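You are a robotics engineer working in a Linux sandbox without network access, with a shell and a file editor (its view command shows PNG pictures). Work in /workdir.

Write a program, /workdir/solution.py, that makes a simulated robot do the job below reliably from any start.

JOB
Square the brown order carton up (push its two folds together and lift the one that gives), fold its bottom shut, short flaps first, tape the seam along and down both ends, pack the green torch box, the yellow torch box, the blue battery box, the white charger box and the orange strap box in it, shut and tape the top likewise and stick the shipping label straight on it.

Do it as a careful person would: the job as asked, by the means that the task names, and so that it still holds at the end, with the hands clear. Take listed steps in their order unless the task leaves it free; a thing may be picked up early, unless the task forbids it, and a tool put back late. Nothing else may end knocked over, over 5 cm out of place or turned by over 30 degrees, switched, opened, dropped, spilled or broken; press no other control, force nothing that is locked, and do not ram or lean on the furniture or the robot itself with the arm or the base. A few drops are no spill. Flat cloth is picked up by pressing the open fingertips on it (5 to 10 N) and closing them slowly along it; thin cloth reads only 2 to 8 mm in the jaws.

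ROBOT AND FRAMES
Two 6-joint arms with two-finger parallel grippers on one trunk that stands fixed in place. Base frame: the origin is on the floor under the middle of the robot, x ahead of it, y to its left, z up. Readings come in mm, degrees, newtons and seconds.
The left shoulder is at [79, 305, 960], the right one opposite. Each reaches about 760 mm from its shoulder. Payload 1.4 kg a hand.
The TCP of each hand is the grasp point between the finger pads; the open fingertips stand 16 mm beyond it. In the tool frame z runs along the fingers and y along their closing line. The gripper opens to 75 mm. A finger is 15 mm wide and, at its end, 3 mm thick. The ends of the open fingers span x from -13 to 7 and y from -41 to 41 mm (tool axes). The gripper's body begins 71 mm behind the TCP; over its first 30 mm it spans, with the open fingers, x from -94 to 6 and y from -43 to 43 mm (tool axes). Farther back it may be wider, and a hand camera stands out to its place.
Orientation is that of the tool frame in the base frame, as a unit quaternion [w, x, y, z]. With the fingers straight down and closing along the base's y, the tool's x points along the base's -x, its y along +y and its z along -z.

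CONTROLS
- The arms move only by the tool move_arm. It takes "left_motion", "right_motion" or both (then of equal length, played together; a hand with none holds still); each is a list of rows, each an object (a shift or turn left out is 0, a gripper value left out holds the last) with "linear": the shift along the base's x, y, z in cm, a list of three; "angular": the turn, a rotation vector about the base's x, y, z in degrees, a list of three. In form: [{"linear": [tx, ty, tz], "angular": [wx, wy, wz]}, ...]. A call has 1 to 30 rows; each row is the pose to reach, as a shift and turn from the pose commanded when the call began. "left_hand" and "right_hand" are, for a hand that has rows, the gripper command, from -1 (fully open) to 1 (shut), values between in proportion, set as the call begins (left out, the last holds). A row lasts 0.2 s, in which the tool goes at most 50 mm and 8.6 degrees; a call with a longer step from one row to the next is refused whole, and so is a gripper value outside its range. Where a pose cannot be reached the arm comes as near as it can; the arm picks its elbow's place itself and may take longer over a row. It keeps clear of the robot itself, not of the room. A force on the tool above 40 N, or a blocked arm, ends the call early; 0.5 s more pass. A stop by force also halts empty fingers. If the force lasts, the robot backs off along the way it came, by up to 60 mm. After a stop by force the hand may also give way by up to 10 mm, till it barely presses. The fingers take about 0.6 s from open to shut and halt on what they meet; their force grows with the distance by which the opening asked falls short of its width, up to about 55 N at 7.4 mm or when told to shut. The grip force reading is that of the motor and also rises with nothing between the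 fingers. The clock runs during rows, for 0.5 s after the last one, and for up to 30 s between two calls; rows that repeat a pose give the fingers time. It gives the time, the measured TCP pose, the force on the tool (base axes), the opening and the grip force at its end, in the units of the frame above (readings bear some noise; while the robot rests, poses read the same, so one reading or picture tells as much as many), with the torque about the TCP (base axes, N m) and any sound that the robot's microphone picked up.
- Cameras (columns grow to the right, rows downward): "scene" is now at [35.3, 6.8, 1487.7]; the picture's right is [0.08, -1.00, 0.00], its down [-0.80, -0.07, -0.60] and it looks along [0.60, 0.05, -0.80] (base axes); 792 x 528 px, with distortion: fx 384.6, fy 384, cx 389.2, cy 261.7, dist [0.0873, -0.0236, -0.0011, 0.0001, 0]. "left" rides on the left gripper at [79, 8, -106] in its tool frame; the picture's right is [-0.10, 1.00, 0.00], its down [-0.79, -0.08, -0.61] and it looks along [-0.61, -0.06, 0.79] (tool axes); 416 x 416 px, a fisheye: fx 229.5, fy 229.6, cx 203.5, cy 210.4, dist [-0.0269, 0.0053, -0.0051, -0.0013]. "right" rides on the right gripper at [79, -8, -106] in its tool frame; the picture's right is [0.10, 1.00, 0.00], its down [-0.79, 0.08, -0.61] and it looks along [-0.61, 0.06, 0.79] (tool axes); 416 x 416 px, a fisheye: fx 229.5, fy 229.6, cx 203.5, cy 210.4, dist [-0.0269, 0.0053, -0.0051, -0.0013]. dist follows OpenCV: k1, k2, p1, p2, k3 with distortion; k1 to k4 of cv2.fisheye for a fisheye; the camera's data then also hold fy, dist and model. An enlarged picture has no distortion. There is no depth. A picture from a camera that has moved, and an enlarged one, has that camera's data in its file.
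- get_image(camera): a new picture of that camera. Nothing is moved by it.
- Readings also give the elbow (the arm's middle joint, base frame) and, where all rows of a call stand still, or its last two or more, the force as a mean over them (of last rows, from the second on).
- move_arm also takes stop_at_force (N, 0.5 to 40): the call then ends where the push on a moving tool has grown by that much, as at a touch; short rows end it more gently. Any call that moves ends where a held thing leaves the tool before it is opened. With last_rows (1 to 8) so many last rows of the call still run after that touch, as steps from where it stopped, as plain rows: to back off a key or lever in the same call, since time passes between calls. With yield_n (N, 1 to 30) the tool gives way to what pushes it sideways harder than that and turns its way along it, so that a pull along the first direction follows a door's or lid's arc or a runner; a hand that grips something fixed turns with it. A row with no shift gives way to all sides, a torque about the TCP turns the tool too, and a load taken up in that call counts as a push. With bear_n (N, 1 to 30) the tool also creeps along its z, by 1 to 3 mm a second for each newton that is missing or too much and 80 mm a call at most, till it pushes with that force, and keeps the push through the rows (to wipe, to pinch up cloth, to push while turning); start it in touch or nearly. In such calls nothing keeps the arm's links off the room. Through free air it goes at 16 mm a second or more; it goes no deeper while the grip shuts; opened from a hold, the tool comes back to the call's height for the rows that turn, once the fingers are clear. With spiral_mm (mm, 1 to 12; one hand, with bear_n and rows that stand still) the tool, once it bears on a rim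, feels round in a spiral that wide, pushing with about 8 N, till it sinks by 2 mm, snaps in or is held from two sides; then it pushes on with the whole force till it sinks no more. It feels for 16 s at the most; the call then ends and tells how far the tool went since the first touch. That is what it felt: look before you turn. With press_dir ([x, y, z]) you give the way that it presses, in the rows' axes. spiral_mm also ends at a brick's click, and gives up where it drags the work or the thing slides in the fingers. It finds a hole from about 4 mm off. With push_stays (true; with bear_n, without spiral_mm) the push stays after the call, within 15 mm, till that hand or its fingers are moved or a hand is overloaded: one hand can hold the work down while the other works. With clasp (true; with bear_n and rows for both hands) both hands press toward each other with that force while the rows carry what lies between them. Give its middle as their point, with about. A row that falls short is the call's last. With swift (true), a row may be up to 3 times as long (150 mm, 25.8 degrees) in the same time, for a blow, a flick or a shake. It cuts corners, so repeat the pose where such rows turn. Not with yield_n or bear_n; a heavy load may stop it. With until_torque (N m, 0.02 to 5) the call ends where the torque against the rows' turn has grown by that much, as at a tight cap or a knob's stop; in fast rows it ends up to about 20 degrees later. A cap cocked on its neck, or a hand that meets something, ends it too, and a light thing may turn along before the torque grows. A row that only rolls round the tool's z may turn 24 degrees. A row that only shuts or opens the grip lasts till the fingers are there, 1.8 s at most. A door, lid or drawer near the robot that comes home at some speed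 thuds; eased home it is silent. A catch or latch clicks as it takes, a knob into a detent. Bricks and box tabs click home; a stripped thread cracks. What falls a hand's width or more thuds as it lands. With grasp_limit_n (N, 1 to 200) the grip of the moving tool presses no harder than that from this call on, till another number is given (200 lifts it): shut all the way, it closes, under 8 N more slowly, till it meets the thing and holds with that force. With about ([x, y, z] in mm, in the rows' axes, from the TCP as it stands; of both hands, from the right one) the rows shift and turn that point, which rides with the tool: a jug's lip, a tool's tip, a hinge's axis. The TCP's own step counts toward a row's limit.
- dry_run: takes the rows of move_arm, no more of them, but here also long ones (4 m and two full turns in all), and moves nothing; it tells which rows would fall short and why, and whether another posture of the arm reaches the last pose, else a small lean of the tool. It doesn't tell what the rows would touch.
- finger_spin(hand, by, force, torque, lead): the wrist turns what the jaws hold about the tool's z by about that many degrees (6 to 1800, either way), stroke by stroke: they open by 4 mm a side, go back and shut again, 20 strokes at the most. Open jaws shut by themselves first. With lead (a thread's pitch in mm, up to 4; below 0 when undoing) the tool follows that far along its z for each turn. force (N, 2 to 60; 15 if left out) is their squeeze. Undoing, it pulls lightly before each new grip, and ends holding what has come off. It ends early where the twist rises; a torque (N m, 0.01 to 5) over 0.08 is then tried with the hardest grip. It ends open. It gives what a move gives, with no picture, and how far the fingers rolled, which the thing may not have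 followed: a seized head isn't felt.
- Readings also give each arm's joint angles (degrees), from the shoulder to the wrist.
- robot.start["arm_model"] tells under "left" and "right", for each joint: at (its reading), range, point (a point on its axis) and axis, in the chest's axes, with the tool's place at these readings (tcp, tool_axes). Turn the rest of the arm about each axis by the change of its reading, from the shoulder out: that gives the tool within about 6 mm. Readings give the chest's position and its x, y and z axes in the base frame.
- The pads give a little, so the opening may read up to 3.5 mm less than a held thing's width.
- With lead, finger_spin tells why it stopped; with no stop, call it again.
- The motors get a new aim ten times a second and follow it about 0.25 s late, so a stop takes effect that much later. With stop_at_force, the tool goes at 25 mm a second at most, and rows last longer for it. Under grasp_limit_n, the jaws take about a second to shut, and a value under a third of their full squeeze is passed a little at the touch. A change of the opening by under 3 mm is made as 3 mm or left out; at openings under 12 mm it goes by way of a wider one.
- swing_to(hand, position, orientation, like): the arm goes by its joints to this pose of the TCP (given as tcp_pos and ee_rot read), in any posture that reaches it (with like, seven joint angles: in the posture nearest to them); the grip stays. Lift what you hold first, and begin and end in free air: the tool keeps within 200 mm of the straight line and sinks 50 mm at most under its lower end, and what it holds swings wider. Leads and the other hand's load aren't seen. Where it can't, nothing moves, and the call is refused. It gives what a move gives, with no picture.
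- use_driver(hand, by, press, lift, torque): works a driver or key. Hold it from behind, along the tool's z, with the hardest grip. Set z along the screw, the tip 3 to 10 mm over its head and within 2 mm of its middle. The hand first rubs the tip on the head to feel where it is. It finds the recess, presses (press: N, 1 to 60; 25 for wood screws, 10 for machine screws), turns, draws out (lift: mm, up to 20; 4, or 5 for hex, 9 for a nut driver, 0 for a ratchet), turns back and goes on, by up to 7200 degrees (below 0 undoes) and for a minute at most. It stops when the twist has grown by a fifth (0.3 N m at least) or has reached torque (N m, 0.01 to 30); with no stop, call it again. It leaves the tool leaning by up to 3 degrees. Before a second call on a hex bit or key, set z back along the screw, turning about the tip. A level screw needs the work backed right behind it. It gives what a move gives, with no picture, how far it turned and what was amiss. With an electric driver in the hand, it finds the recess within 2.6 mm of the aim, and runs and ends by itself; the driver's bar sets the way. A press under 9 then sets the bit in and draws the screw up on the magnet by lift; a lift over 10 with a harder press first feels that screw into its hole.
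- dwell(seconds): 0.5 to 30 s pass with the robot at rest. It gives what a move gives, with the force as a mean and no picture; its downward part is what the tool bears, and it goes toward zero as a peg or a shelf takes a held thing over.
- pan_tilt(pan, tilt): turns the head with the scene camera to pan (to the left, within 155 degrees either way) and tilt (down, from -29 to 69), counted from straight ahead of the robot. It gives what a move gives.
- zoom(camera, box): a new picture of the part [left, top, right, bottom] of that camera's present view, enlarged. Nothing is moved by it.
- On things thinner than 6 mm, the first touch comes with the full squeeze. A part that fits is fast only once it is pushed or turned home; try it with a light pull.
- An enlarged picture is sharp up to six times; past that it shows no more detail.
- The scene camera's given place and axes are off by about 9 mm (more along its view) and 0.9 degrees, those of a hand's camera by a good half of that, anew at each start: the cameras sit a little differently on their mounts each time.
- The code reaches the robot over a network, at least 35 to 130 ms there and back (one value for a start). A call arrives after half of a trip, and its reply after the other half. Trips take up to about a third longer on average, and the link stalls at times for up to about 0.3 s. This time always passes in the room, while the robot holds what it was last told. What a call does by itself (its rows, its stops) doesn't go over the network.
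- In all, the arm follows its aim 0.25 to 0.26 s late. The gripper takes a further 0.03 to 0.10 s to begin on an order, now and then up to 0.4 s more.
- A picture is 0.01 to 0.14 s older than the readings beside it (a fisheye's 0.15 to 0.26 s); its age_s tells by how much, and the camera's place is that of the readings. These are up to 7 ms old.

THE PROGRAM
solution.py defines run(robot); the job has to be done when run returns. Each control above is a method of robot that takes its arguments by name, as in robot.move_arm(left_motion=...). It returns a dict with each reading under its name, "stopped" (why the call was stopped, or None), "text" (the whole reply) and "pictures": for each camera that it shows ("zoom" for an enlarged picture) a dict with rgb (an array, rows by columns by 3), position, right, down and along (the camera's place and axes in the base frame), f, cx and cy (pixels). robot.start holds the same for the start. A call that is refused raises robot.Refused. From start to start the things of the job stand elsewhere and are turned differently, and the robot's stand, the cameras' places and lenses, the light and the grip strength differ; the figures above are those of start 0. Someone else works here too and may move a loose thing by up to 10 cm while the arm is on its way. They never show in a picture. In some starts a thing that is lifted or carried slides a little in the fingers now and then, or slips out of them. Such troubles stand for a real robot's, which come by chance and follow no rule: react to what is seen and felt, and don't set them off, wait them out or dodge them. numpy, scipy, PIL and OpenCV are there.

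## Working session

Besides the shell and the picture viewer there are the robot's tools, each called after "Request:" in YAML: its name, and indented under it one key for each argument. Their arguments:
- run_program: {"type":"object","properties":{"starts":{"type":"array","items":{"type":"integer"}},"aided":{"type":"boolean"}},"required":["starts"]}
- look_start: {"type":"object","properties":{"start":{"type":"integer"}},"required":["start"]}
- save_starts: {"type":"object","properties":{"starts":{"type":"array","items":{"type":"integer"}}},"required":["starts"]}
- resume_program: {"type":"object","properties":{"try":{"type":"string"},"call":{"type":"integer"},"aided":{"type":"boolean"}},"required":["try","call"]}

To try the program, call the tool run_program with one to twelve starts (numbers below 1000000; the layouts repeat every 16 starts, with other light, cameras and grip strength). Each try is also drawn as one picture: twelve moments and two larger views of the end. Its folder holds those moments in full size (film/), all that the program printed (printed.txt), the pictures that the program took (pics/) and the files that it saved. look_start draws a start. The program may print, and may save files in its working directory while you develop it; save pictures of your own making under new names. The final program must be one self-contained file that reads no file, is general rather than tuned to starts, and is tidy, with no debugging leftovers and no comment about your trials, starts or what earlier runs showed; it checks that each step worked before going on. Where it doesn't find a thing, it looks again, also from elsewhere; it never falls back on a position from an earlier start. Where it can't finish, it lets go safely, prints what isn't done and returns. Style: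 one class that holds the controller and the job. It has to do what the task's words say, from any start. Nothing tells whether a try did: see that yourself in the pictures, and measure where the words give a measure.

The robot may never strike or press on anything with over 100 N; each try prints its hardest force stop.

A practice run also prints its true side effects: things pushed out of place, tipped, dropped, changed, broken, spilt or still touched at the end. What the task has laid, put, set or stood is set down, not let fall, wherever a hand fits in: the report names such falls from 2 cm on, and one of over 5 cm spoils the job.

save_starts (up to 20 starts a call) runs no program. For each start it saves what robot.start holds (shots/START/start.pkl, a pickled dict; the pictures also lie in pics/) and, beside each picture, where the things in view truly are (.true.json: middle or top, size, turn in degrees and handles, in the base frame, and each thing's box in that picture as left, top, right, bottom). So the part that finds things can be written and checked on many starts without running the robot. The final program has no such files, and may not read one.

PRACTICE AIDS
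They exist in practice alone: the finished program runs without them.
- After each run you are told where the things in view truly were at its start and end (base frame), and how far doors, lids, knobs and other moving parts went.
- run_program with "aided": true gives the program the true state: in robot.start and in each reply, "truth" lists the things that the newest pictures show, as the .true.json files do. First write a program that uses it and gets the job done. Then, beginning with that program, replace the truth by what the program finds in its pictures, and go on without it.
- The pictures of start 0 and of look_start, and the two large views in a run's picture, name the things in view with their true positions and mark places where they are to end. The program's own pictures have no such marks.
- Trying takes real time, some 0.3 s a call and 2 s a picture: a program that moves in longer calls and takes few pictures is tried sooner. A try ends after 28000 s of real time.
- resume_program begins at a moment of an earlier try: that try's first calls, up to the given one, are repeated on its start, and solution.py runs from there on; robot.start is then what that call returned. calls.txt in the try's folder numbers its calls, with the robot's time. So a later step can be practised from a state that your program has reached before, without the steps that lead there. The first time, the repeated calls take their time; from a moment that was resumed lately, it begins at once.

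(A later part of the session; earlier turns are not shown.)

```bash
cd /workdir; cat src/b_motion.py src/d_carton.py
```

```text
class CartonPacker:
    """The controller and the job. A step that goes wrong raises RuntimeError."""

    def __init__(self, robot):
        self.robot = robot
        self.reading = dict(robot.start)
        self.aim = {hand: self.tool(hand) for hand in HANDS}
        self.opening = {hand: FULL_OPENING for hand in HANDS}
        self.load = {hand: None for hand in HANDS}  # beads of what each hand carries, in its tool frame
        self.sounds = []
        self.random = np.random.default_rng(0)
        self.head = None
        self.mount = np.zeros(6)
        self.tint = None
        self.solids = {'trunk': [TRUNK]}
        self.poses = {}
        self.gun_grip = None  # the right tool's pose in the gun's frame
        self.roller_error = np.zeros(3)  # how far the held gun's roller is from where the readings put it
        self.holding_flaps = False
        self.box_taken_at = None  # the left tool's pose there
        self.packed = []
        self.middle_lane = None  # between the torch boxes, in the carton's frame
        self.place = None  # the carton's x, y and yaw
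        self.lying = True
        self.shear = 2.0  # angle between its walls
        self.upper = self.lower = OPEN  # its flaps that face up (or the robot), and the others

    # ------------------------------------------------------------ moving

    def call(self, control, **arguments):
        try:
            reply = getattr(self.robot, control)(**arguments)
        except self.robot.Refused as refusal:
            raise RuntimeError(f'{control} was refused: {refusal}') from None
        self.reading.update(reply)
        self.sounds += (reply.get('heard') or '').split(', ')
        return reply

    def tool(self, hand):
        w, x, y, z = self.reading[hand + '_ee_rot']
        return pose(self.reading[hand + '_tcp_pos'], Rotation.from_quat([x, y, z, w]).as_matrix())

    def width(self, hand):
        return self.reading[hand + '_grip_width']

    def lag(self, hand, point=(0, 0, 16)):
        """How far a point of the tool stays behind its commanded place."""
        return apply(self.aim[hand], point) - apply(self.tool(hand), point)

    def play(self, rows, grip=None, **options):
        """Run rows of poses, given by hand, with the grippers set to the given openings."""
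        self.opening.update(grip or {})
        for snags in range(8):
            before = self.aim
            trouble, rows = self.send(rows, grip or {}, options)
            if not trouble:
                return
            hand = 'left' if '(left hand)' in trouble else 'right'
            if 'left the tool' not in trouble:
                break
            if self.load[hand] is not None:
                self.load[hand] = None
                break
            # Nothing was meant to be held: the jaws only came free of something that they touched.
            if snags:
                grip = {**(grip or {}), hand: min(self.opening[hand] + 3, FULL_OPENING)}
                self.opening.update(grip)
            lags = sum(np.linalg.norm(np.array(poses[:30])[:, :3, 3] - self.aim[hand][:3, 3], axis=1) for hand, poses in rows.items())
            rows = self.rows_through({**{hand: [T] for hand, T in before.items()}, **{hand: poses[lags.argmin():] for hand, poses in rows.items()}})
        raise RuntimeError(trouble)

    def send(self, rows, grip, options):
        """Returns what stopped the rows, if anything did, and the rows from that call on."""
        while any(rows.values()):
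            arguments = {hand + '_hand': float(1 - 2 * opening / FULL_OPENING) for hand, opening in grip.items()}
            for hand, poses in rows.items():
                A = self.aim[hand]
                arguments[hand + '_motion'] = [
                    {'linear': ((T[:3, 3] - A[:3, 3]) / 10).tolist(), 'angular': to_rotvec(T[:3, :3] @ A[:3, :3].T).tolist()}
                    for T in poses[:30]]
            reply = self.call('move_arm', **arguments, **options)
            trouble = reply['stopped'] or next((key for key in reply if 'out of reach' in key), None)
            if trouble:
                self.aim = {hand: self.tool(hand) for hand in HANDS}
                return trouble, rows
            self.aim = {**self.aim, **{hand: poses[:30][-1] for hand, poses in rows.items()}}
            rows = {hand: poses[30:] for hand, poses in rows.items()}
        return None, rows

    def rows_through(self, ways, step=35.0, turn=7.0):
        """Rows that lead straight through each hand's list of poses; step and turn limit a row."""
        rows, at = {hand: [] for hand in ways}, self.aim
        for index in range(max(map(len, ways.values()))):
            to = {hand: way[min(index, len(way) - 1)] for hand, way in ways.items()}
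            count = max(1, int(np.ceil(max(rows_between(at[hand], to[hand], step, turn) for hand in ways) - 1e-6)))
            for hand in ways:
                rows[hand] += [blend(at[hand], to[hand], (row + 1) / count) for row in range(count)]
            at = to
        return rows

    def go(self, left=None, right=None, step=35.0, turn=7.0, rest=1, grip=None):
        """Move through one pose or a list of poses for each hand, then rest for some rows."""
        ways = {hand: way if isinstance(way, list) else [way] for hand, way in zip(HANDS, (left, right)) if way is not None}
        self.play({hand: poses + poses[-1:] * rest for hand, poses in self.rows_through(ways, step, turn).items()}, grip)

    def go_both(self, pairs, **options):
        self.go(*([pair[hand] for pair in pairs] for hand in HANDS), **options)

    def grip(self, hand, opening, rest=4, **options):
        self.play({hand: [self.aim[hand]] * rest}, {hand: opening}, **options)

    def descend(self, hand, T, above, beyond=0.0):
        """Come down on a pose from `above` it, making up for the arm's sag. Returns how much higher the tool came to rest."""
        self.go(**{hand: shifted(T, above)}, step=20, rest=2)
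        sag = self.lag(hand).clip(-15, 15)
        for shift in (above / 2, -beyond * unit(above)):
            self.go(**{hand: shifted(T, sag + shift)}, step=12, rest=2)
            if (self.lag(hand) - sag)[2] < -9:
                break
        return (self.tool(hand) - T)[2, 3]

    def feel_down(self, poses):
        """Lower the hands bit by bit about the given poses until they touch. Returns how much higher each one did."""
        self.go(**{hand: shifted(T, 9 * Z) for hand, T in poses.items()}, step=12, rest=3)
        sag = {hand: self.lag(hand)[2] for hand in poses}
        for height in range(6, -13, -3):
            free = [hand for hand in poses if self.lag(hand)[2] > sag[hand] - 2.5]
            if free:
                self.go(**{hand: shifted(poses[hand], height * Z) for hand in free}, rest=2)
        return {hand: Z * (self.tool(hand) - T)[2, 3] for hand, T in poses.items()}

    def beads(self, hand, q=None, opening=None, bare=False):
        """An arm with its hand and, unless bare, its load as beads, at joint angles (or a stack of them)."""
        q = solve(hand, self.aim[hand])[0] if q is None else q
        parts = hand_beads(hand, max(self.opening[hand], self.width(hand)) if opening is None else opening)
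        if self.load[hand] is not None and not bare:
            parts = np.vstack([parts, self.load[hand]])
        return np.concatenate([placed(T, beads) for T, beads in zip(links(hand, q), (*LINK_BEADS, parts))], -2)

    def obstacles(self, *ignored):
        return [part for name, parts in self.solids.items() if name not in ignored for part in parts]

    def room(self, hand, poses, obstacles, opening=None):
        """Clearance from the obstacles at each pose, cut down where a joint is near its limit."""
        q, margin = solve(hand, poses)
        return np.minimum(gap_to_solids(self.beads(hand, q, opening)[..., UPPER_BEADS:, :], obstacles), 4 * margin - 8)

    def route(self, hand, goal, opening):
        """Joint angles along a smooth way to goal that keeps clear of all that is known and of the other arm."""
        start = solve(hand, self.aim[hand])[0]
        obstacles, other = self.obstacles(), self.beads(OTHER[hand])
        coarse, fine = (0.5 - 0.5 * np.cos(np.linspace(0, np.pi, count)) for count in (28, 161))

        def way(bends, t):
            t = t[:, None]
            q = start + (goal - start) * t + 3 * t * (1 - t) * ((1 - t) * bends[..., None, :6] + t * bends[..., None, 6:])
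            return q.clip(np.minimum(JOINT_LOW + 4, np.minimum(start, goal)), np.maximum(JOINT_HIGH - 4, np.maximum(start, goal)))

        def gaps(q):
            beads = self.beads(hand, q, max(opening, self.width(hand)))
            solved, margin = solve(hand, forward(hand, q))
            unsound = (np.abs(solved - q).max(-1) > 1) | (margin < 0)
            return np.minimum(gap_to_solids(beads[..., UPPER_BEADS:, :], obstacles), gap_to_beads(beads, other) - 20) - 60 * unsound

        ends = gaps(np.array([start, goal]))
        wanted = np.minimum(40, np.minimum(ends[0] + 120 * coarse, ends[1] + 120 * (1 - coarse)))

        def lacks(bends):
            return np.concatenate([(wanted - gaps(way(bends, coarse))).clip(0), 0.12 * bends], -1)

        def slopes(bends):
            values = lacks(bends + np.vstack([np.zeros(12), np.eye(12)]))
            return (values[1:] - values[0]).T

        best, best_lack = np.zeros(12), np.inf
        for attempt in range(6):
            trials = 12.0 * attempt * self.random.normal(size=(40 if attempt else 1, 12))
            bends = trials[(lacks(trials) ** 2).sum(1).argmin()]
            bends = least_squares(lambda change: lacks(bends + change), np.zeros(12), lambda change: slopes(bends + change),
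                                  x_scale=15, max_nfev=14, ftol=0.01).x + bends
            lack = lacks(bends)[:-12].max()
            if lack < best_lack:
                best, best_lack = bends, lack
            if best_lack < 8 + 3 * attempt:
                break
        if gaps(way(best, fine)).min() < min(ends.min() - 5, 5):
            raise RuntimeError(f'the {hand} arm has no free way')
        return way(best, fine)

    def travel(self, left=None, right=None, grip=None, step=38.0):
        """Take one arm after the other through free air to a pose, or to joint angles."""
        for hand, goal in zip(HANDS, (left, right)):
            if goal is None:
                continue
            if goal.ndim == 2:
                goal, margin = solve(hand, goal)
                if margin < 0:
                    raise RuntimeError(f'the {hand} arm does not reach that far')
            opening = (grip or {}).get(hand, self.opening[hand])
            poses = forward(hand, self.route(hand, goal, opening))
            done = np.cumsum([0] + [rows_between(A, B, step, step / 5.5) for A, B in zip(poses, poses[1:])])
            if done[-1] > 0.02 or opening != self.opening[hand]:
                rows = list(poses[np.searchsorted(done, np.linspace(0, done[-1], int(done[-1]) + 2)[1:-1])]) + [poses[-1]]
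                self.go(**{hand: rows}, step=48, turn=8.4, grip={hand: opening} if grip and hand in grip else None)

    def back_off(self, hand):
        """Stop pushing, and leave what the hand is near by the straight way that gains the most room."""
        T = self.tool(hand)
        directions = (Z, -T[:3, 2], Z - T[:3, 2], Z + SIDE[hand] * Y, Z - X, Z - SIDE[hand] * Y, SIDE[hand] * Y)
        ways = np.array([[shifted(T, distance * unit(direction)) for distance in (0, 10, 25, 45, 70, 100)] for direction in directions])
        rooms = np.minimum(self.room(hand, ways, self.obstacles()), 30)
        best = rooms.sum(1).argmax()
        self.go(**{hand: list(ways[best, :rooms[best].argmax() + 1])}, step=12)

    def park(self, *hands):
        self.travel(**{hand: PARKED for hand in hands or HANDS})

    # ------------------------------------------------------------ squaring the carton

    def lane(self):
        """The range of y between the two boards."""
        right, left = (np.vstack(corners(self.solids[name]))[:, 1] for name in ('tools board', 'order board'))
        return right.max(), left.min()

    def at_folds(self, base, shear, force, leans, lift=0.0, apart=0.0):
        """Both hands squeezing the folds of the lying carton. base is the middle of the wall it lies on."""
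        R = base[:3, :3]
        left_tip = apply(base, (0, LENGTH / 2 + 4 + apart, lift))
        fold = apply(base, vec(0, -LENGTH / 2 - 2 - apart, 4) + rot(X, -shear) @ (0, -WIDTH, 0))
        squeeze = force * unit(apply(base, (0, LENGTH / 2, 4)) - fold)
        ahead = np.interp(np.hypot(fold[0] - 60, fold[1] + 300) + 0.5 * (fold[2] - TABLE), (480, 610), (20, 44))
        left, right = (R @ rot(X, -lean) @ rot(Y, -tilt) @ DOWN for lean, tilt in zip(leans, (20, ahead)))
        overlap = np.interp(shear, (2, 8, 22, 45), (3, 9, 9, 13))
        planted = -Z * min(force, 2.5) * (lift == 0)
        return {'left': loaded('left', at_tip(left_tip, left, x=6), (planted - squeeze * (1, 1, 0.3), left_tip)),
                'right': loaded('right', pose(fold + right @ (-2, -5, overlap - 16), right), (squeeze + 0.6 * Z * (shear > 3), fold))}

    def base_frame(self):
        return level(*self.place) @ pose((0, WIDTH / 2 * np.cos(np.radians(self.shear)), 0))

    def reach_for(self, goals, see, grip):
        """Travel to the poses that goals() gives, and look again there, until the carton is where they expect it."""
        for _ in range(4):
            before = self.place
            self.travel(**goals(), grip=grip)
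            see()
            if np.linalg.norm((self.place - before) * (1, 1, 2.5)) < 15:
                return
        raise RuntimeError('the carton does not stay put')

    def pop(self):
        """Push the folds of the flat carton together, lifting the right one, until it gives. Returns the table's felt heights."""
        def start(height):
            pair = self.at_folds(self.base_frame(), 2, 0, (6, -4), apart=12)
            return {hand: shifted(pair[hand], Z * height) for hand in HANDS}

        def squeeze(base, *stages, rest=2):
            pairs = [self.at_folds(base, *stage) for stage in stages]
            self.go_both([{hand: shifted(pair[hand], felt[hand]) for hand in HANDS} for pair in pairs], step=8, rest=rest)
            return np.linalg.norm(apply(self.tool('left'), (0, 0, 16)) - apply(self.tool('right'), (0, 0, 10)))

        self.reach_for(lambda: start(70), self.see_carton, grip={'left': 0, 'right': 0})
        base, leans = self.base_frame(), (8, 18)
        felt = self.feel_down(start(0))
        squeeze(base, (2, 0, (6, -4), 2, 12), (2, 3, (8, -6), 2), (2, 8, (8, -6)))
        squeeze(base, (8, 8, (8, -8)), (22, 8, (8, 0)), (22, 8, leans), (22, 8, leans, 10))
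        base = level(385, base[1, 3], 0)  # near the robot, the arms can push harder
        self.set_carton((385, base[1, 3] - WIDTH / 2, 0))
        flat = squeeze(base, (22, 8, leans, 10), (22, 8, leans))
        for force, rest in ((19, 8), (21, 14), (22, 20), (22, 20), (22, 20), (22, 20)):
            squeeze(base, (22, 10, leans), (22, force, leans), rest=rest)
            if squeeze(base, (24, 10, leans), (42, 8, (8, 14)), rest=6) < flat - 12:
                return felt
        squeeze(base, (22, 4, (8, 0)), (3, 4, (8, -6)), (3, 0, (8, -6), 4, 10))
        self.go_both([start(70)])
        raise RuntimeError('the carton did not open')

    def square_up(self):
        """Open the carton and fold it past square for a while, so that it springs back to square."""
        self.see_tube()
        if self.shear > 85:
            return
        if self.shear < 15:
            self.set_carton(shear=2.0)
            felt = self.pop()
            shear = 45.0
        else:
            felt, shear = dict.fromkeys(HANDS, 0 * Z), self.shear
        base = self.base_frame()

        def held(base, shear, force, lift=12.0, apart=0.0):
            leans = np.interp(shear, (45, 78, 100, 125), (8, 26, 46, 60)), np.interp(shear, (55, 125), (12, 20))
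            pair = self.at_folds(base, shear, force, leans, lift, apart)
            return {hand: shifted(pair[hand], felt[hand]) for hand in HANDS}

        if self.shear >= 15:
            self.travel(**{hand: shifted(T, 30 * Z) for hand, T in held(base, self.shear, 0, apart=25).items()}, grip={'left': 0, 'right': 0})
            self.go_both([held(base, self.shear, 0, apart=15)], step=12)
        right, left = self.lane()
        goal = level(410, max(right + 145, left - 330), 0)
        self.go_both([held(blend(base, goal, share), shear + (78 - shear) * share, 4.5) for share in np.linspace(0, 1, 5)]
                     + [held(goal, shear, 4) for shear in (90, 102, 115, 127)], step=10, rest=2)
        self.call('dwell', seconds=10)
        self.go_both([held(goal, shear, 0) for shear in (110, 95, 82)] + [held(goal, 78, 0, lift=70, apart=45)], step=15)
        self.set_carton((*goal[:2, 3], 0), shear=90.0)
        self.see_tube()
        if self.shear < 85:
            raise RuntimeError('the carton is not square')

    # ------------------------------------------------------------ moving the carton

    def clasped(self, middle, yaw, pitch, force, apart=0.0):
        """Both hands pressing the outer face of an open finger on the carton's end walls."""
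        W, pair = pose(middle, rot(Z, yaw) @ rot(Y, pitch)), {}
        for hand, side in SIDE.items():
            tip = vec(0, side * (LENGTH / 2 + 2 + apart), 0)
            R = frame(rot(Z, -25 * side) @ X, -Z)
            T = W @ at_tip(tip, R, x=1, y=-side * (FULL_OPENING / 2 + 3))
            pair[hand] = loaded(hand, T, (0.6 * Z * (force > 0) - side * force * W[:3, 1], apply(W, tip)))
        return pair

    def balance_point(self):
        return apply(self.body(), Z * 15 * ((self.lower == SHUT) - (self.upper == SHUT)))

    def clasp_way(self, goal, turn, pitch, heavy=False):
        """Arguments of clasped along the way that takes the carton to goal, turning it forward by a right angle or not at all."""
        start, force = self.balance_point(), 10 if heavy else 6
        end = vec(*goal[:2], start[2])
        top = start[2] + (0 if heavy else 12)
        if turn:
            reaches = [DEPTH / 2 + (2 if flaps == SHUT else FLAP) for flaps in (self.upper, self.lower)]
            offset = (start - self.body()[:3, 3]) @ self.body()[:3, 2]
            top = TABLE + 14 + np.hypot(reaches[1] + offset, WIDTH / 2 + CARD)
            end[2] = TABLE + (reaches[1] + offset if self.lying else WIDTH / 2 + CARD)
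        yaw = self.place[2]
        way = [(start + 15 * Z, yaw, pitch, 0, 28), (start, yaw, pitch, 0, 8), (start, yaw, pitch, force)]
        way += [(vec(*start[:2], max(top, start[2])), yaw, pitch, force)]
        way += [(vec(*(start + (end - start) * min(1, share * 2))[:2], max(top, start[2])), yaw + (goal[2] - yaw) * min(1, share * 2),
                 pitch + 90 * turn * share, force) for share in np.linspace(0, 1, 7)[1:]]
        pitch += 90 * turn
        return way + [(end - 2 * Z, goal[2], pitch, force), (end - 2 * Z, goal[2], pitch, 0, 6), (end + 10 * Z, goal[2], pitch, 0, 28)]

    def best_clasp(self, goals, turn, heavy=False):
        """The roomiest way to one of the goals: its room, the goal and the hands' pitch."""
        obstacles, options = self.obstacles('carton'), []
        for goal, pitch in itertools.product(goals, (15, 20, 25, 30, 35) if turn else (30, 45, 60, 75, 90)):
            pairs = [self.clasped(*stage) for stage in self.clasp_way(goal, turn, pitch, heavy)]
            room = min(self.room(hand, np.array([pair[hand] for pair in pairs]), obstacles, FULL_OPENING).min() for hand in HANDS)
            options.append((min(room, 35) - 0.05 * abs(pitch - (25 if turn else 55)), goal, pitch))
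        return max(options, key=lambda option: option[0])

    def carry_carton(self, goals, turn=False, heavy=False):
        plan = {}

        def approach():
            room, plan['goal'], plan['pitch'] = self.best_clasp(goals, turn, heavy)
            if room < -4:
                raise RuntimeError('the hands have no room to take the carton')
            return self.clasped(*self.clasp_way(plan['goal'], turn, plan['pitch'], heavy)[0])

        self.reach_for(approach, self.see_carton, grip=dict.fromkeys(HANDS, FULL_OPENING))
        pairs = [self.clasped(*stage) for stage in self.clasp_way(plan['goal'], turn, plan['pitch'], heavy)]
        self.go_both(pairs[1:3], step=9, rest=2)
        self.go_both(pairs[3:-2], step=12, turn=5, rest=2)
        self.go_both(pairs[-2:], step=9, grip=dict.fromkeys(HANDS, FULL_OPENING))
        if turn:
            if not self.lying:
                self.upper, self.lower = self.lower, self.upper
            self.lying = not self.lying
        self.set_carton(plan['goal'])
        self.see_carton()

    def slide_carton(self, goal, heavy=False, slack=12):
        """Bring the carton to a place, unless it is there already."""
        for _ in range(3):
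            if np.linalg.norm((self.place - goal) * (1, 1, 3)) < slack:
                return
            self.carry_carton([goal], heavy=heavy)
            slack = max(slack, 25)

    def turn_carton(self, prefer_y=0.0):
        """Tip the carton forward, away from the robot, by a right angle."""
        right, left = self.lane()
        middle = (right + left) / 2
        goals = [(x, y, 0) for x in (385, 400) for y in {np.clip(prefer_y, right + 150, left - 150), middle}]
        if self.best_clasp(goals, True)[0] < 10:
            self.slide_carton((420, middle, 0))
        self.carry_carton(goals, turn=True)
```

```bash
cd /workdir; cat src/d_flaps.py src/z_end.py
```

```text
    # ------------------------------------------------------------ the flaps

    def rim(self):
        """Frame at the middle of the creases of the upper flaps."""
        return self.body() @ pose(Z * DEPTH / 2)

    def work_place(self):
        y = max(0.0, self.lane()[0] + 140)
        return vec(425 if self.lower == OPEN else 450, y, min(2 + 0.08 * y, 6))

    def on_right_flap(self, rim, angle, force=0.0, x=-57.0, drag=0.0):
        inward, up = on_flap(angle, 52)
        tip = vec(x, inward - LENGTH / 2, up)
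        T = rim @ over_end('right', tip, np.interp(angle, (0, 60), (25, 40)), 2)
        return loaded('right', T, (rim[:3, :3] @ (into_flap(angle, Y) * force + drag * X), apply(rim, tip)))

    def on_far_flap(self, rim, angle, force=0.0, shove=0.0):
        inward, up = on_flap(angle, np.interp(angle, (70, 90), (72, 68)), 8)
        tip = vec(WIDTH / 2 - inward, np.interp(angle, (0, 60), (-50, -40)), up)
        T = rim @ over_end('right', tip, np.interp(angle, (0, 60), (25, 45)), np.interp(angle, (0, 60), (10, 0)))
        return loaded('right', T, (rim[:3, :3] @ (into_flap(angle, -X) * force - shove * X), apply(rim, tip)))

    def astride(self, rim, angle, force=0.0, roll=0.0, pinch=0.0):
        """The left hand astride the near flap: one finger folds the left flap, and rolling folds the near one with the other.

        As it rolls, the hand slews so that the broad roots of its fingers stay out of the far flap's way.
        """
        inward, up = on_flap(angle, 42)
        tip = vec(np.interp(angle, (0, 75), (-59, -48)) + min(roll, 40) / 6, LENGTH / 2 - inward, up)
        slew = np.interp(angle, (-20, 40), (20, 6)) + np.interp(roll, (40, 100), (0, 10))
        T = rim @ over_end('left', tip, 15, slew, roll, 26 if roll else 34)
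        push = rim[:3, :3] @ into_flap(roll / 2, X) * pinch
        return loaded('left', T, (rim[:3, :3] @ into_flap(angle, -Y) * force - push * (1, 1, 0), apply(rim, tip)),
                      (push, apply(T, (-5, -24, 10))))

    def on_near_flap(self, rim, angle, force=0.0, shove=0.0, beyond=0.0, opening=40.0):
        """One left finger on the near flap; the other reaches across the seam, bears on the far flap and braces against the gun."""
        inward, up = on_flap(angle, np.interp(angle, (60, 85), (72, 69)), 7)
        tip = vec(inward - WIDTH / 2, 60, up)
        T = rim @ over_end('left', tip, np.interp(angle, (0, 60), (35, 40)), 0, 0, -opening / 2 - 1)
        return loaded('left', T, (rim[:3, :3] @ (into_flap(angle, X) * force + shove * X), apply(rim, tip)),
                      (-beyond * (Z + 0.3 * rim[:3, 1]), apply(rim, tip + (opening + 2) * X)))

    def fold_long_flap(self, hand, angle):
        """Follow the far flap down with the right hand, or the near one with the left.

        A finger that runs ahead of the flap slides to the crease, so each push starts from the angle reached.
        """
        def push(*stage):
            self.go(**{hand: (self.on_near_flap if hand == 'left' else self.on_far_flap)(self.rim(), *stage)}, step=14, rest=2)
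            self.see_carton()
            x, _, z = apply(inverse(self.rim()) @ self.tool(hand), (5, -self.width(hand) / 2, 16))
            return np.degrees(np.arctan2(WIDTH / 2 + SIDE[hand] * x, z)) + 4

        shove = 1.0
        for _ in range(9):
            wanted = angle + 19
            angle = push(wanted, 5.6, shove)
            if angle > 66 and push(90, 11) > 80:
                return
            shove += np.clip(0.1 * (wanted - angle), -0.8, 1.0)
        raise RuntimeError('a long flap does not go down')

    def spread_flaps(self):
        """Bend the long flaps outward for a moment: one that leans in would bar the short flaps' way."""
        def inside(angle, force=0.0, rise=0.0):
            rim, pair = self.rim(), {}
            inward, up = on_flap(angle, 68, -5)
            for hand, side in SIDE.items():
                tip = vec(side * (WIDTH / 2 - inward), 30, up + rise)
                T = rim @ over_end(hand, tip, 52 - 3 * side, 15 + 17 * side)
                pair[hand] = loaded(hand, T, (-force * rim[:3, :3] @ into_flap(angle, -side * X), apply(rim, tip)))
            return pair

        self.reach_for(lambda: inside(12, rise=55), self.see_carton, grip={'left': 0, 'right': 0})
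        self.go_both([inside(*stage) for stage in ((12, 0), (0, 0), (-8, 3.5), (-17, 5.3))], step=12, rest=5)
        self.go_both([inside(-10), inside(8, rise=55)], step=15)
        self.set_carton(upper=SPLAYED)

    def fold_flaps(self):
        """Fold the short flaps, then the long ones. The left hand stays on them and holds them flat."""
        def start():
            rim = self.rim()
            return {'left': shifted(self.astride(rim, -20), 25 * rim[:3, 1] + 10 * Z),
                    'right': shifted(self.on_right_flap(rim, -20), -20 * rim[:3, 1])}

        self.reach_for(start, self.see_carton, grip={'left': 64, 'right': 0})
        first = self.rim()
        along = first[:3, 1]
        stages = ((-20, 0), (0, 0), (22, 4), (50, 5))
        self.go([self.astride(first, angle, 1.12 * force) for angle, force in stages],
                [self.on_right_flap(first, *stage) for stage in stages], step=10)
        self.go([self.astride(first, *stage) for stage in ((75, 6.2), (94, 6.7))],
                [self.on_right_flap(first, *stage) for stage in ((75, 5.4, -45, 1), (95, 5.7, -30, 2), (97, 5.7, 25, 2))], step=10)
        self.set_carton(upper=HALF_SHUT)
        self.go(left=[self.astride(first, 96, 6.7, *stage) for stage in ((30, 1), (50, 3), (65, 4), (80, 4.5), (100, 5.5))],
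                step=10, turn=5, grip={'left': 48})
        self.see_carton()

        off = self.on_right_flap(first, 80, 0, 25)
        behind = self.on_far_flap(self.rim(), -20)
        self.go(right=[off, shifted(off, 60 * Z - 100 * along), shifted(behind, -110 * along), behind], step=25)
        self.fold_long_flap('right', 0)
        self.go(left=[self.astride(first, 92, 0, 70), self.astride(first, 88, 0, 40), shifted(self.astride(first, 88, 0, 5), 15 * Z)],
                step=12, grip={'left': 57})
        self.go(left=self.on_near_flap(self.rim(), 8, opening=57), step=12, rest=0)
        self.go(left=self.on_near_flap(self.rim(), 20), step=12, rest=0, grip={'left': 40})
        self.fold_long_flap('left', 25)
        self.go(left=self.on_near_flap(self.rim(), 90, 8, beyond=8), step=12, rest=2)
        off = self.on_far_flap(self.rim(), 90)
        self.go(right=[off, shifted(off, 70 * Z - 60 * along)], step=20)
        self.holding_flaps = True
        self.set_carton(upper=SHUT, shear=90.0)
        self.see_carton()

    def steps(self):
        return [('find the things', self.survey),
                ('lay the tape gun ready', self.lay_gun_ready),
                ('square the carton up', self.square_up),
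                ('stand it bottom up', self.turn_carton),
                ('bring it within reach', lambda: self.slide_carton(self.work_place())),
                ('fold the bottom shut', self.fold_flaps),
                ('tape the bottom', self.tape_seam),
                ('tip it over', self.turn_carton),
                ('stand it upright', lambda: self.turn_carton(70)),
                ('pack the boxes', self.pack),
                ('bring it within reach', lambda: self.slide_carton(self.work_place(), heavy=True)),
                ('spread the long flaps', self.spread_flaps),
                ('fold the top shut', self.fold_flaps),
                ('tape the top', self.tape_seam),
                ('put the tape gun back', self.put_gun_back),
                ('lay the label on the carton', self.lay_label),
                ('rub the label down', self.rub_label)]

    def let_go(self):
        """Take the hands off, put down what they still hold and park them. A hand that holds untaped flaps shut stays."""
        hands = ('right',) if self.holding_flaps else HANDS
        for hand in hands:
            self.back_off(hand)
        if self.load['left'] is not None:
            self.put_box_back()
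        if self.load['right'] is not None and 'gun' not in self.solids:
            self.lay_gun(self.poses['gun'])
        self.park(*hands)

    def succeeds(self, name, step, tries=4):
        for attempt in range(tries):
            try:
                if attempt:
                    self.let_go()
                    self.overview()
                step()
                return True
            except RuntimeError as trouble:
                print(f'Trouble in trying to {name}: {trouble}')
        return False

    def work(self):
        steps = self.steps()
        for index, (name, step) in enumerate(steps):
            if not self.succeeds(name, step):
                self.holding_flaps = False
                self.succeeds('let go', self.let_go)
                print('Not done:', '; '.join(name for name, _ in steps[index:]))
                return
        print('The carton is packed, taped and labelled.')


def run(robot):
    CartonPacker(robot).work()
```

```bash
cd /workdir; cat src/c_sight.py; cat dev/ed.py; cat dev/build.py; cat dev/lg.sh
```

```text
    # ------------------------------------------------------------ seeing

    def unhidden(self, view, bare=False):
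        """Per pixel: 0 where an arm or, unless bare, what it holds is in the way, else 1."""
        clear = np.ones(view['rgb'].shape[:2], np.float32)
        for hand in HANDS:
            beads = self.beads(hand, solve(hand, self.tool(hand))[0], self.width(hand), bare)
            depths = (beads[:, :3] - view['position']) @ view['along']
            beads, depths = beads[depths > 60], depths[depths > 60]
            for pixel, radius in zip(project(view, beads[:, :3]), view['f'] * (1.15 * beads[:, 3] + 11) / depths):
                cv2.circle(clear, tuple(int(value) for value in pixel.clip(-9000, 9000)), int(radius), 0, -1)
        return clear

    def overview(self):
        """The head's whole view, with its colours worked out and what lies beyond the table masked."""
        view = remounted(self.call('get_image', camera='scene')['pictures']['scene'], self.mount)
        if self.tint is None:
            self.tint = table_tint(view)
        values, unhidden = chroma(view), self.unhidden(view)
        light = table_light(values, self.tint, unhidden)
        self.head = dict(view, size=view['rgb'].shape[1::-1], rgb=None, lights=np.dstack([values[..., 2], light]))
        tiles = corners(solid(pose(), (x, y, TABLE), (130, 200, 0)) for x in range(215, 1020, 130) for y in range(-700, 701, 200))
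        return dict(view, tones=tones(values, self.tint, light), unhidden=unhidden * (outline(view, tiles) > 0), print=3)

    def close_up(self, point, radius, bare=False):
        """An enlarged view from the head of what lies within radius of a point, matched to the overview's exposure."""
        size = np.array(self.head['size'])
        half = radius * self.head['f'] / np.dot(point - self.head['position'], self.head['along'])
        half = np.clip(half, size[1] / 12, size[1] / 2) * size / size[1]
        middle = np.clip(project(self.head, point), half, size - half)
        left, top, right, bottom = box = [int(value) for value in (*(middle - half), *(middle + half))]
        view = halved(remounted(self.call('zoom', camera='scene', box=box)['pictures']['zoom'], self.mount))
        values, unhidden = chroma(view), self.unhidden(view, bare)
        before, light = np.moveaxis(cv2.resize(self.head['lights'][top:bottom, left:right], unhidden.shape[::-1]), -1, 0)
        exposure = np.median((values[..., 2] - before)[unhidden >= unhidden.max()])
        strokes = 3 if view['f'] < 600 else 5  # pixels across printed strokes
        return dict(view, tones=tones(values, self.tint, light + exposure), unhidden=unhidden, print=strokes)

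    def calibrate(self):
        views = []
        for pan, tilt in ((-45, 66), (-30, 35), (30, 35), (45, 66), (0, 68), (0, 53)):
            self.call('pan_tilt', pan=pan, tilt=tilt)
            views.append(self.call('get_image', camera='scene')['pictures']['scene'])
        self.mount = mounting_error(views)

    def search(self, view, scores, model, height, yaws, joined=5):
        """The places (x, y, yaw) at which a model fits patches of its colour, the best first."""
        def cover(place):
            return covered(view, scores, model(*place))

        def fit(place):
            return agreement(view, scores, model(*place))

        def centred(point, yaw):
            moments = cv2.moments(outline(view, sum(model(*point[:2], yaw)[::2], [])) * view['unhidden'])
            middle = on_plane(view, vec(moments['m10'], moments['m01']) / (moments['m00'] + 1), height)
            return vec(*(2 * point - middle)[:2], yaw)

        points = patches(view, scores[0], height, joined)
        behind, beside, _ = apply(inverse(self.poses['card']), points).T
        groups = [sorted((centred(point, yaw) for yaw in yaws), key=cover)[-4:] for point in points[(behind < 0) | (abs(beside) > 260)]]
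        found = [max((fitted(view, scores, model, trial, (12, 12, 8), rounds=1) for trial in group), key=cover)
                 for group in sorted(groups, key=lambda group: fit(group[-1]))[-5:]]
        return sorted((place for place in found if fit(place) > 0), key=fit, reverse=True)

    def locate(self, name, scoring, model, height, radius, yaws, guess=None, joined=5, good=0.6, around=None):
        """A thing's place (x, y, yaw) and a view of it. It is sought at guess, around a point, all over, then with the head turned."""
        def guesses():
            if guess is not None:
                yield guess
            for point in (guess, around):
                if point is not None:
                    view = self.close_up(vec(*point[:2], height), radius + 170)
                    yield from self.search(view, scoring(view), model, height, yaws, joined)[:2]
            for pan in (0, 30, -30):
                if pan:
                    self.call('pan_tilt', pan=pan, tilt=50)
                view = self.overview()
                if pan:
                    self.call('pan_tilt', pan=0, tilt=53)
                    self.overview()
                yield from self.search(view, scoring(view), model, height, yaws, joined)[:3]

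        for trial in guesses():
            near = self.close_up(vec(*trial[:2], height), radius)
            scores = scoring(near)
            if trial is guess and in_sight(near, model(*guess)) < 0.25 and covered(near, scores[:1], model(*guess)) > -20:
                return guess, near
            turns = (0, 180) if len(scores) > 1 else (0,)
            place = max((fitted(near, scores, model, trial + (0, 0, turn), (8, 8, 4)) for turn in turns),
                        key=lambda place: covered(near, scores, model(*place)))
            if agreement(near, scores, model(*place)) > good:
                return place, near
        raise RuntimeError(f'the {name} is not to be seen')

    def known_place(self, name):
        return vec(*self.poses[name][:2, 3], heading(self.poses[name])) if name in self.poses else None

    def body(self, place=None, shear=None):
        """Frame at the middle of the carton's walls, with z toward its upper (or near) end."""
        place = self.place if place is None else place
        if self.lying:
            rise = CARD + WIDTH / 2 * np.sin(np.radians(self.shear if shear is None else shear))
            return level(*place, TABLE + rise) @ pose(R=rot(Y, -90))
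        return level(*place, TABLE + DEPTH / 2 + (FLAP if self.lower == OPEN else CARD / 2))

    def carton_at(self, place=None, shear=None, upper=None):
        return carton_solids(self.body(place, shear), self.shear if shear is None else shear,
                             self.upper if upper is None else upper, self.lower)

    def set_carton(self, place=None, **state):
        self.place = self.place if place is None else np.array(place, float)
        vars(self).update(state)
        self.solids['carton'] = self.carton_at()

    def see_carton(self, with_shear=False):
        """The carton's place, and the angle between its walls as long as that can change."""
        def model(x, y, yaw, shear=self.shear):
            return [corners(self.carton_at((x, y, yaw), shear))]

        def scoring(view):
            flaps = [solid(self.rim(), (15, 0, 55), (WIDTH + 50, LENGTH + 50, 110))] if self.upper == HALF_SHUT else []
            contents = [solid(self.rim(), (0, 0, -35), (WIDTH, LENGTH - 40, 0))] if self.packed else []
            if self.packed and self.upper == SHUT:
                contents = [solid(self.label_place(), (0, 0, 0), (LABEL_SIZE[0] + 50, LABEL_SIZE[1] + 40, 0))]
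            score = likeness(view, 'brown') * (outline(view, corners(flaps)) == 0)
            score = np.where(outline(view, corners(self.solids['card'])) > 0, score.clip(-1, 0), score)
            return [np.where(outline(view, corners(contents)) > 0, score.clip(0), score)]

        (x, y, yaw), view = self.locate('carton', scoring, model, self.body((0, 0, 0))[2, 3], 260, range(-45, 46, 15), self.place,
                                        good=0.3 if self.upper == HALF_SHUT else 0.55)
        place = vec(x, y, wrap(yaw, 180))
        if with_shear or self.shear > 45 and self.upper == self.lower == OPEN:
            *place, self.shear = fitted(view, scoring(view), model, vec(*place, self.shear), (5, 5, 2, 4))
        self.set_carton(place)
        return view

    def see_tube(self):
        """The lying carton's place and the angle between its walls."""
        view = self.close_up(vec(*self.place[:2], TABLE + 70), 290)
        scores = [likeness(view, 'brown')]

        def model(x, y, yaw, shear):
            return [corners(self.carton_at((x, y, yaw), np.clip(shear, 2, 135)))]

        x, y, _ = next(iter(patches(view, scores[0], TABLE + 70, 5)), (*self.place[:2], 0))
        found = [fitted(view, scores, model, vec(x, y, self.place[2], shear), (12, 12, 5, 12)) for shear in (5, 50, 90)]
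        best = max(found, key=lambda parameters: agreement(view, scores, model(*parameters)))
        self.set_carton(best[:3], shear=float(np.clip(best[3], 2, 135)))
        if agreement(view, scores, model(*best)) < 0.6:
            self.see_carton()

    def see_gun(self):
        place, _ = self.locate('tape gun', coloured('red'), lambda *place: [gun_red_parts(level(*place, GUN_HEIGHT))], GUN_HEIGHT + 20,
                            190, range(0, 360, 15), self.known_place('gun'), joined=25)
        self.set_gun(level(*place, GUN_HEIGHT))

    def set_gun(self, G):
        self.poses['gun'], self.solids['gun'] = G, gun_solids(G)

    def see_label(self):
        def model(*place):
            return [label_parts(level(*place, LABEL_HEIGHT), FLAT)]

        (x, y, yaw), _ = self.locate('label', coloured('white'), model, LABEL_HEIGHT, 110, range(-45, 46, 15), self.known_place('label'))
        label = self.poses['label'] = level(x, y, wrap(yaw, 180), LABEL_HEIGHT)
        self.solids['feeder'] = [solid(label, (26, 0, -38), (114, 116, 76)), solid(label, (0, 0, 0), (*LABEL_SIZE, 2))]

    def resting(self, colour, x, y, yaw):
        """The pose of a box at a place on its board, or beside it."""
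        outside = max((max(np.abs(apply(inverse(T), (x, y, 0))[:2]) - half[:2]) for T, half in self.solids.get('order board', [])), default=-99)
        return level(x, y, yaw, np.interp(outside, (-10, 20), (BOARD_TOP, TABLE)) + GOODS[colour][2] / 2)

    def box_model(self, colour):
        return lambda *place: box_layers(self.resting(colour, *place), np.array(GOODS[colour]), self.head['position'])

    def box_scoring(self, colour):
        """Scores a view for a box, leaving out what the boxes in front of it hide."""
        def distance(name):
            return np.linalg.norm((self.poses[name][:3, 3] - self.head['position'])[:2]) if name in self.poses else np.inf

        in_front = corners(self.solids[name][0] for name in GOODS if name in self.solids and distance(name) < distance(colour) - 30)
        return lambda view: box_scores(dict(view, unhidden=view['unhidden'] * (outline(view, in_front) == 0)), colour)

    def see_box(self, colour):
        length, _, height = GOODS[colour]
        others = [self.poses[name][:3, 3] for name in GOODS if name in self.solids]
        place, view = self.locate(colour + ' box', self.box_scoring(colour), self.box_model(colour), BOARD_TOP + height / 2, length / 2 + 50,
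                                  range(0, 360, 20), self.known_place(colour), good=0.45, around=np.mean(others, 0) if others else None)
        self.set_box(colour, self.resting(colour, *place))
        return view

    def box_has_moved(self, colour, before):
        """Whether a box, of which the hand may now hide a part, fits its known place worse than in an earlier view."""
        layers = self.box_model(colour)(*self.known_place(colour))
        now = self.close_up(self.poses[colour][:3, 3], GOODS[colour][0] / 2 + 50)
        fits = [agreement(view, [score * now['unhidden'] for score in self.box_scoring(colour)(view)], layers) for view in (before, now)]
        return fits[1] < fits[0] - 0.25

    def set_box(self, colour, B):
        self.poses[colour], self.solids[colour] = B, [solid(B, (0, 0, 0), GOODS[colour])]

    def see_card(self):
        def model(*place):
            return [corners([sign_solid(level(*place))])]

        view = self.overview()
        white = [cv2.morphologyEx(likeness(view, 'white'), cv2.MORPH_CLOSE, np.ones((25, 25))) * view['unhidden']]
        trial = max((vec(x, y, 0) for x in range(500, 900, 40) for y in range(-200, 350, 50)), key=lambda place: covered(view, white, model(*place)))
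        self.poses['card'] = level(*fitted(view, white, model, trial, (20, 20, 4)))
        self.solids['card'] = [sign_solid(self.poses['card'])]

    def see_scale(self):
        """Correct the head camera's place along its view by the known size of the flat carton."""
        def model(x, y, yaw, nearer):
            return [[part - nearer * view['along'] * (0, 0, 1) for part in corners(self.carton_at((x, y, yaw)))]]

        view = self.see_carton()
        nearer = fitted(view, [likeness(view, 'brown')], model, vec(*self.place, -OUTLINE_GAIN), (3, 3, 1, 8))[3]
        self.mount[2] += np.clip(nearer + OUTLINE_GAIN, -20, 20)
        self.overview()
        self.see_carton()

    def see_boards(self):
        """The two boards, each of which lies under some of the things."""
        goods = np.mean([self.poses[colour][:2, 3] for colour in GOODS], 0)
        tools = (self.poses['label'][:2, 3] + 2 * self.poses['gun'][:2, 3]) / 3
        for name, size, middle, yaw in (('order board', (210, 320, 8), goods, heading(self.poses['green'])),
                                        ('tools board', (340, 270, 8), tools, heading(self.poses['label']))):
            def model(*place, size=size):
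                return [corners([solid(level(*place), (0, 0, 4), size)])]

            near = self.close_up(vec(*middle, TABLE), 260)
            self.poses[name] = level(*fitted(near, [likeness(near, 'slate')], model, vec(*middle, yaw), (25, 25, 4)))
            self.solids[name] = [solid(self.poses[name], (0, 0, 4), size)]

    def survey(self):
        self.travel(PARKED, PARKED, grip={'left': 0, 'right': 0})
        self.calibrate()
        self.see_card()
        self.see_scale()
        self.see_gun()
        self.see_label()
        for colour in GOODS:
            self.see_box(colour)
        self.see_boards()

import re,sys
def sub(path,old,new):
    p='/workdir/src/'+path; s=open(p).read(); assert s.count(old)==1,(s.count(old),old[:60]); open(p,'w').write(s.replace(old,new))
def redef(path,name,new):
    """replace a whole def (module level or method) by new text"""
    p='/workdir/src/'+path; s=open(p).read(); m=re.search(r'^( *)def %s\(.*?(?=^\1(?:def |class |# -|[A-Z_]+ = )|^(?:def |class |# -)|\Z)'%name,s,re.S|re.M); assert m,name
    tail='\n\n' if m.group(1) else '\n\n\n'
    open(p,'w').write(s[:m.start()]+(new.strip('\n')+tail if new else '')+s[m.end():])
import sys,glob,base64,os
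# usage: build.py [final] | [exp=dev/x.py] [from=run:call] [until=step]
def source(): return ''.join(open(f).read() for f in sorted(glob.glob('/workdir/src/*.py')))
if __name__=='__main__':
    a=dict(x.split('=') if '=' in x else (x,1) for x in sys.argv[1:]); s=source()
    if 'final' not in a:
        st=None
        if 'from' in a:
            r,c=a['from'].split(':'); st=base64.b64encode(open(glob.glob('/workdir/runs/%s*/state_%s.pkl'%(r,c))[0],'rb').read()).decode()
        s=s[:s.index('def run(robot)')]+'STATE=%r\nUNTIL=%r\nBEGIN=%r\nVERBOSE=%r\nKEEP=%r\nPEEK=%r\n'%(st,a.get('until'),a.get('begin'),int(a.get('v',0)),'keep' in a,a.get('peek'))+open('/workdir/dev/harness.py').read()
        if 'exp' in a: s+='\n'+open(a['exp']).read()
    compile(s,'solution','exec'); open('/workdir/solution.py','w').write(s)
#!/bin/bash
# usage: lg.sh run [egrep pattern] [width]
grep -vE "^#[0-9]+ (zoom|get_image)" /workdir/runs/$1*/log.txt | grep -E "${2:-.}" | sed -E "s/<(main|go):[0-9]+//; s/ g \[.*//; s/(kw|lw|rw) [-0-9.]+ ?//g; s/array\(//; s/  +/ /g" | cut -c1-${3:-210}
```

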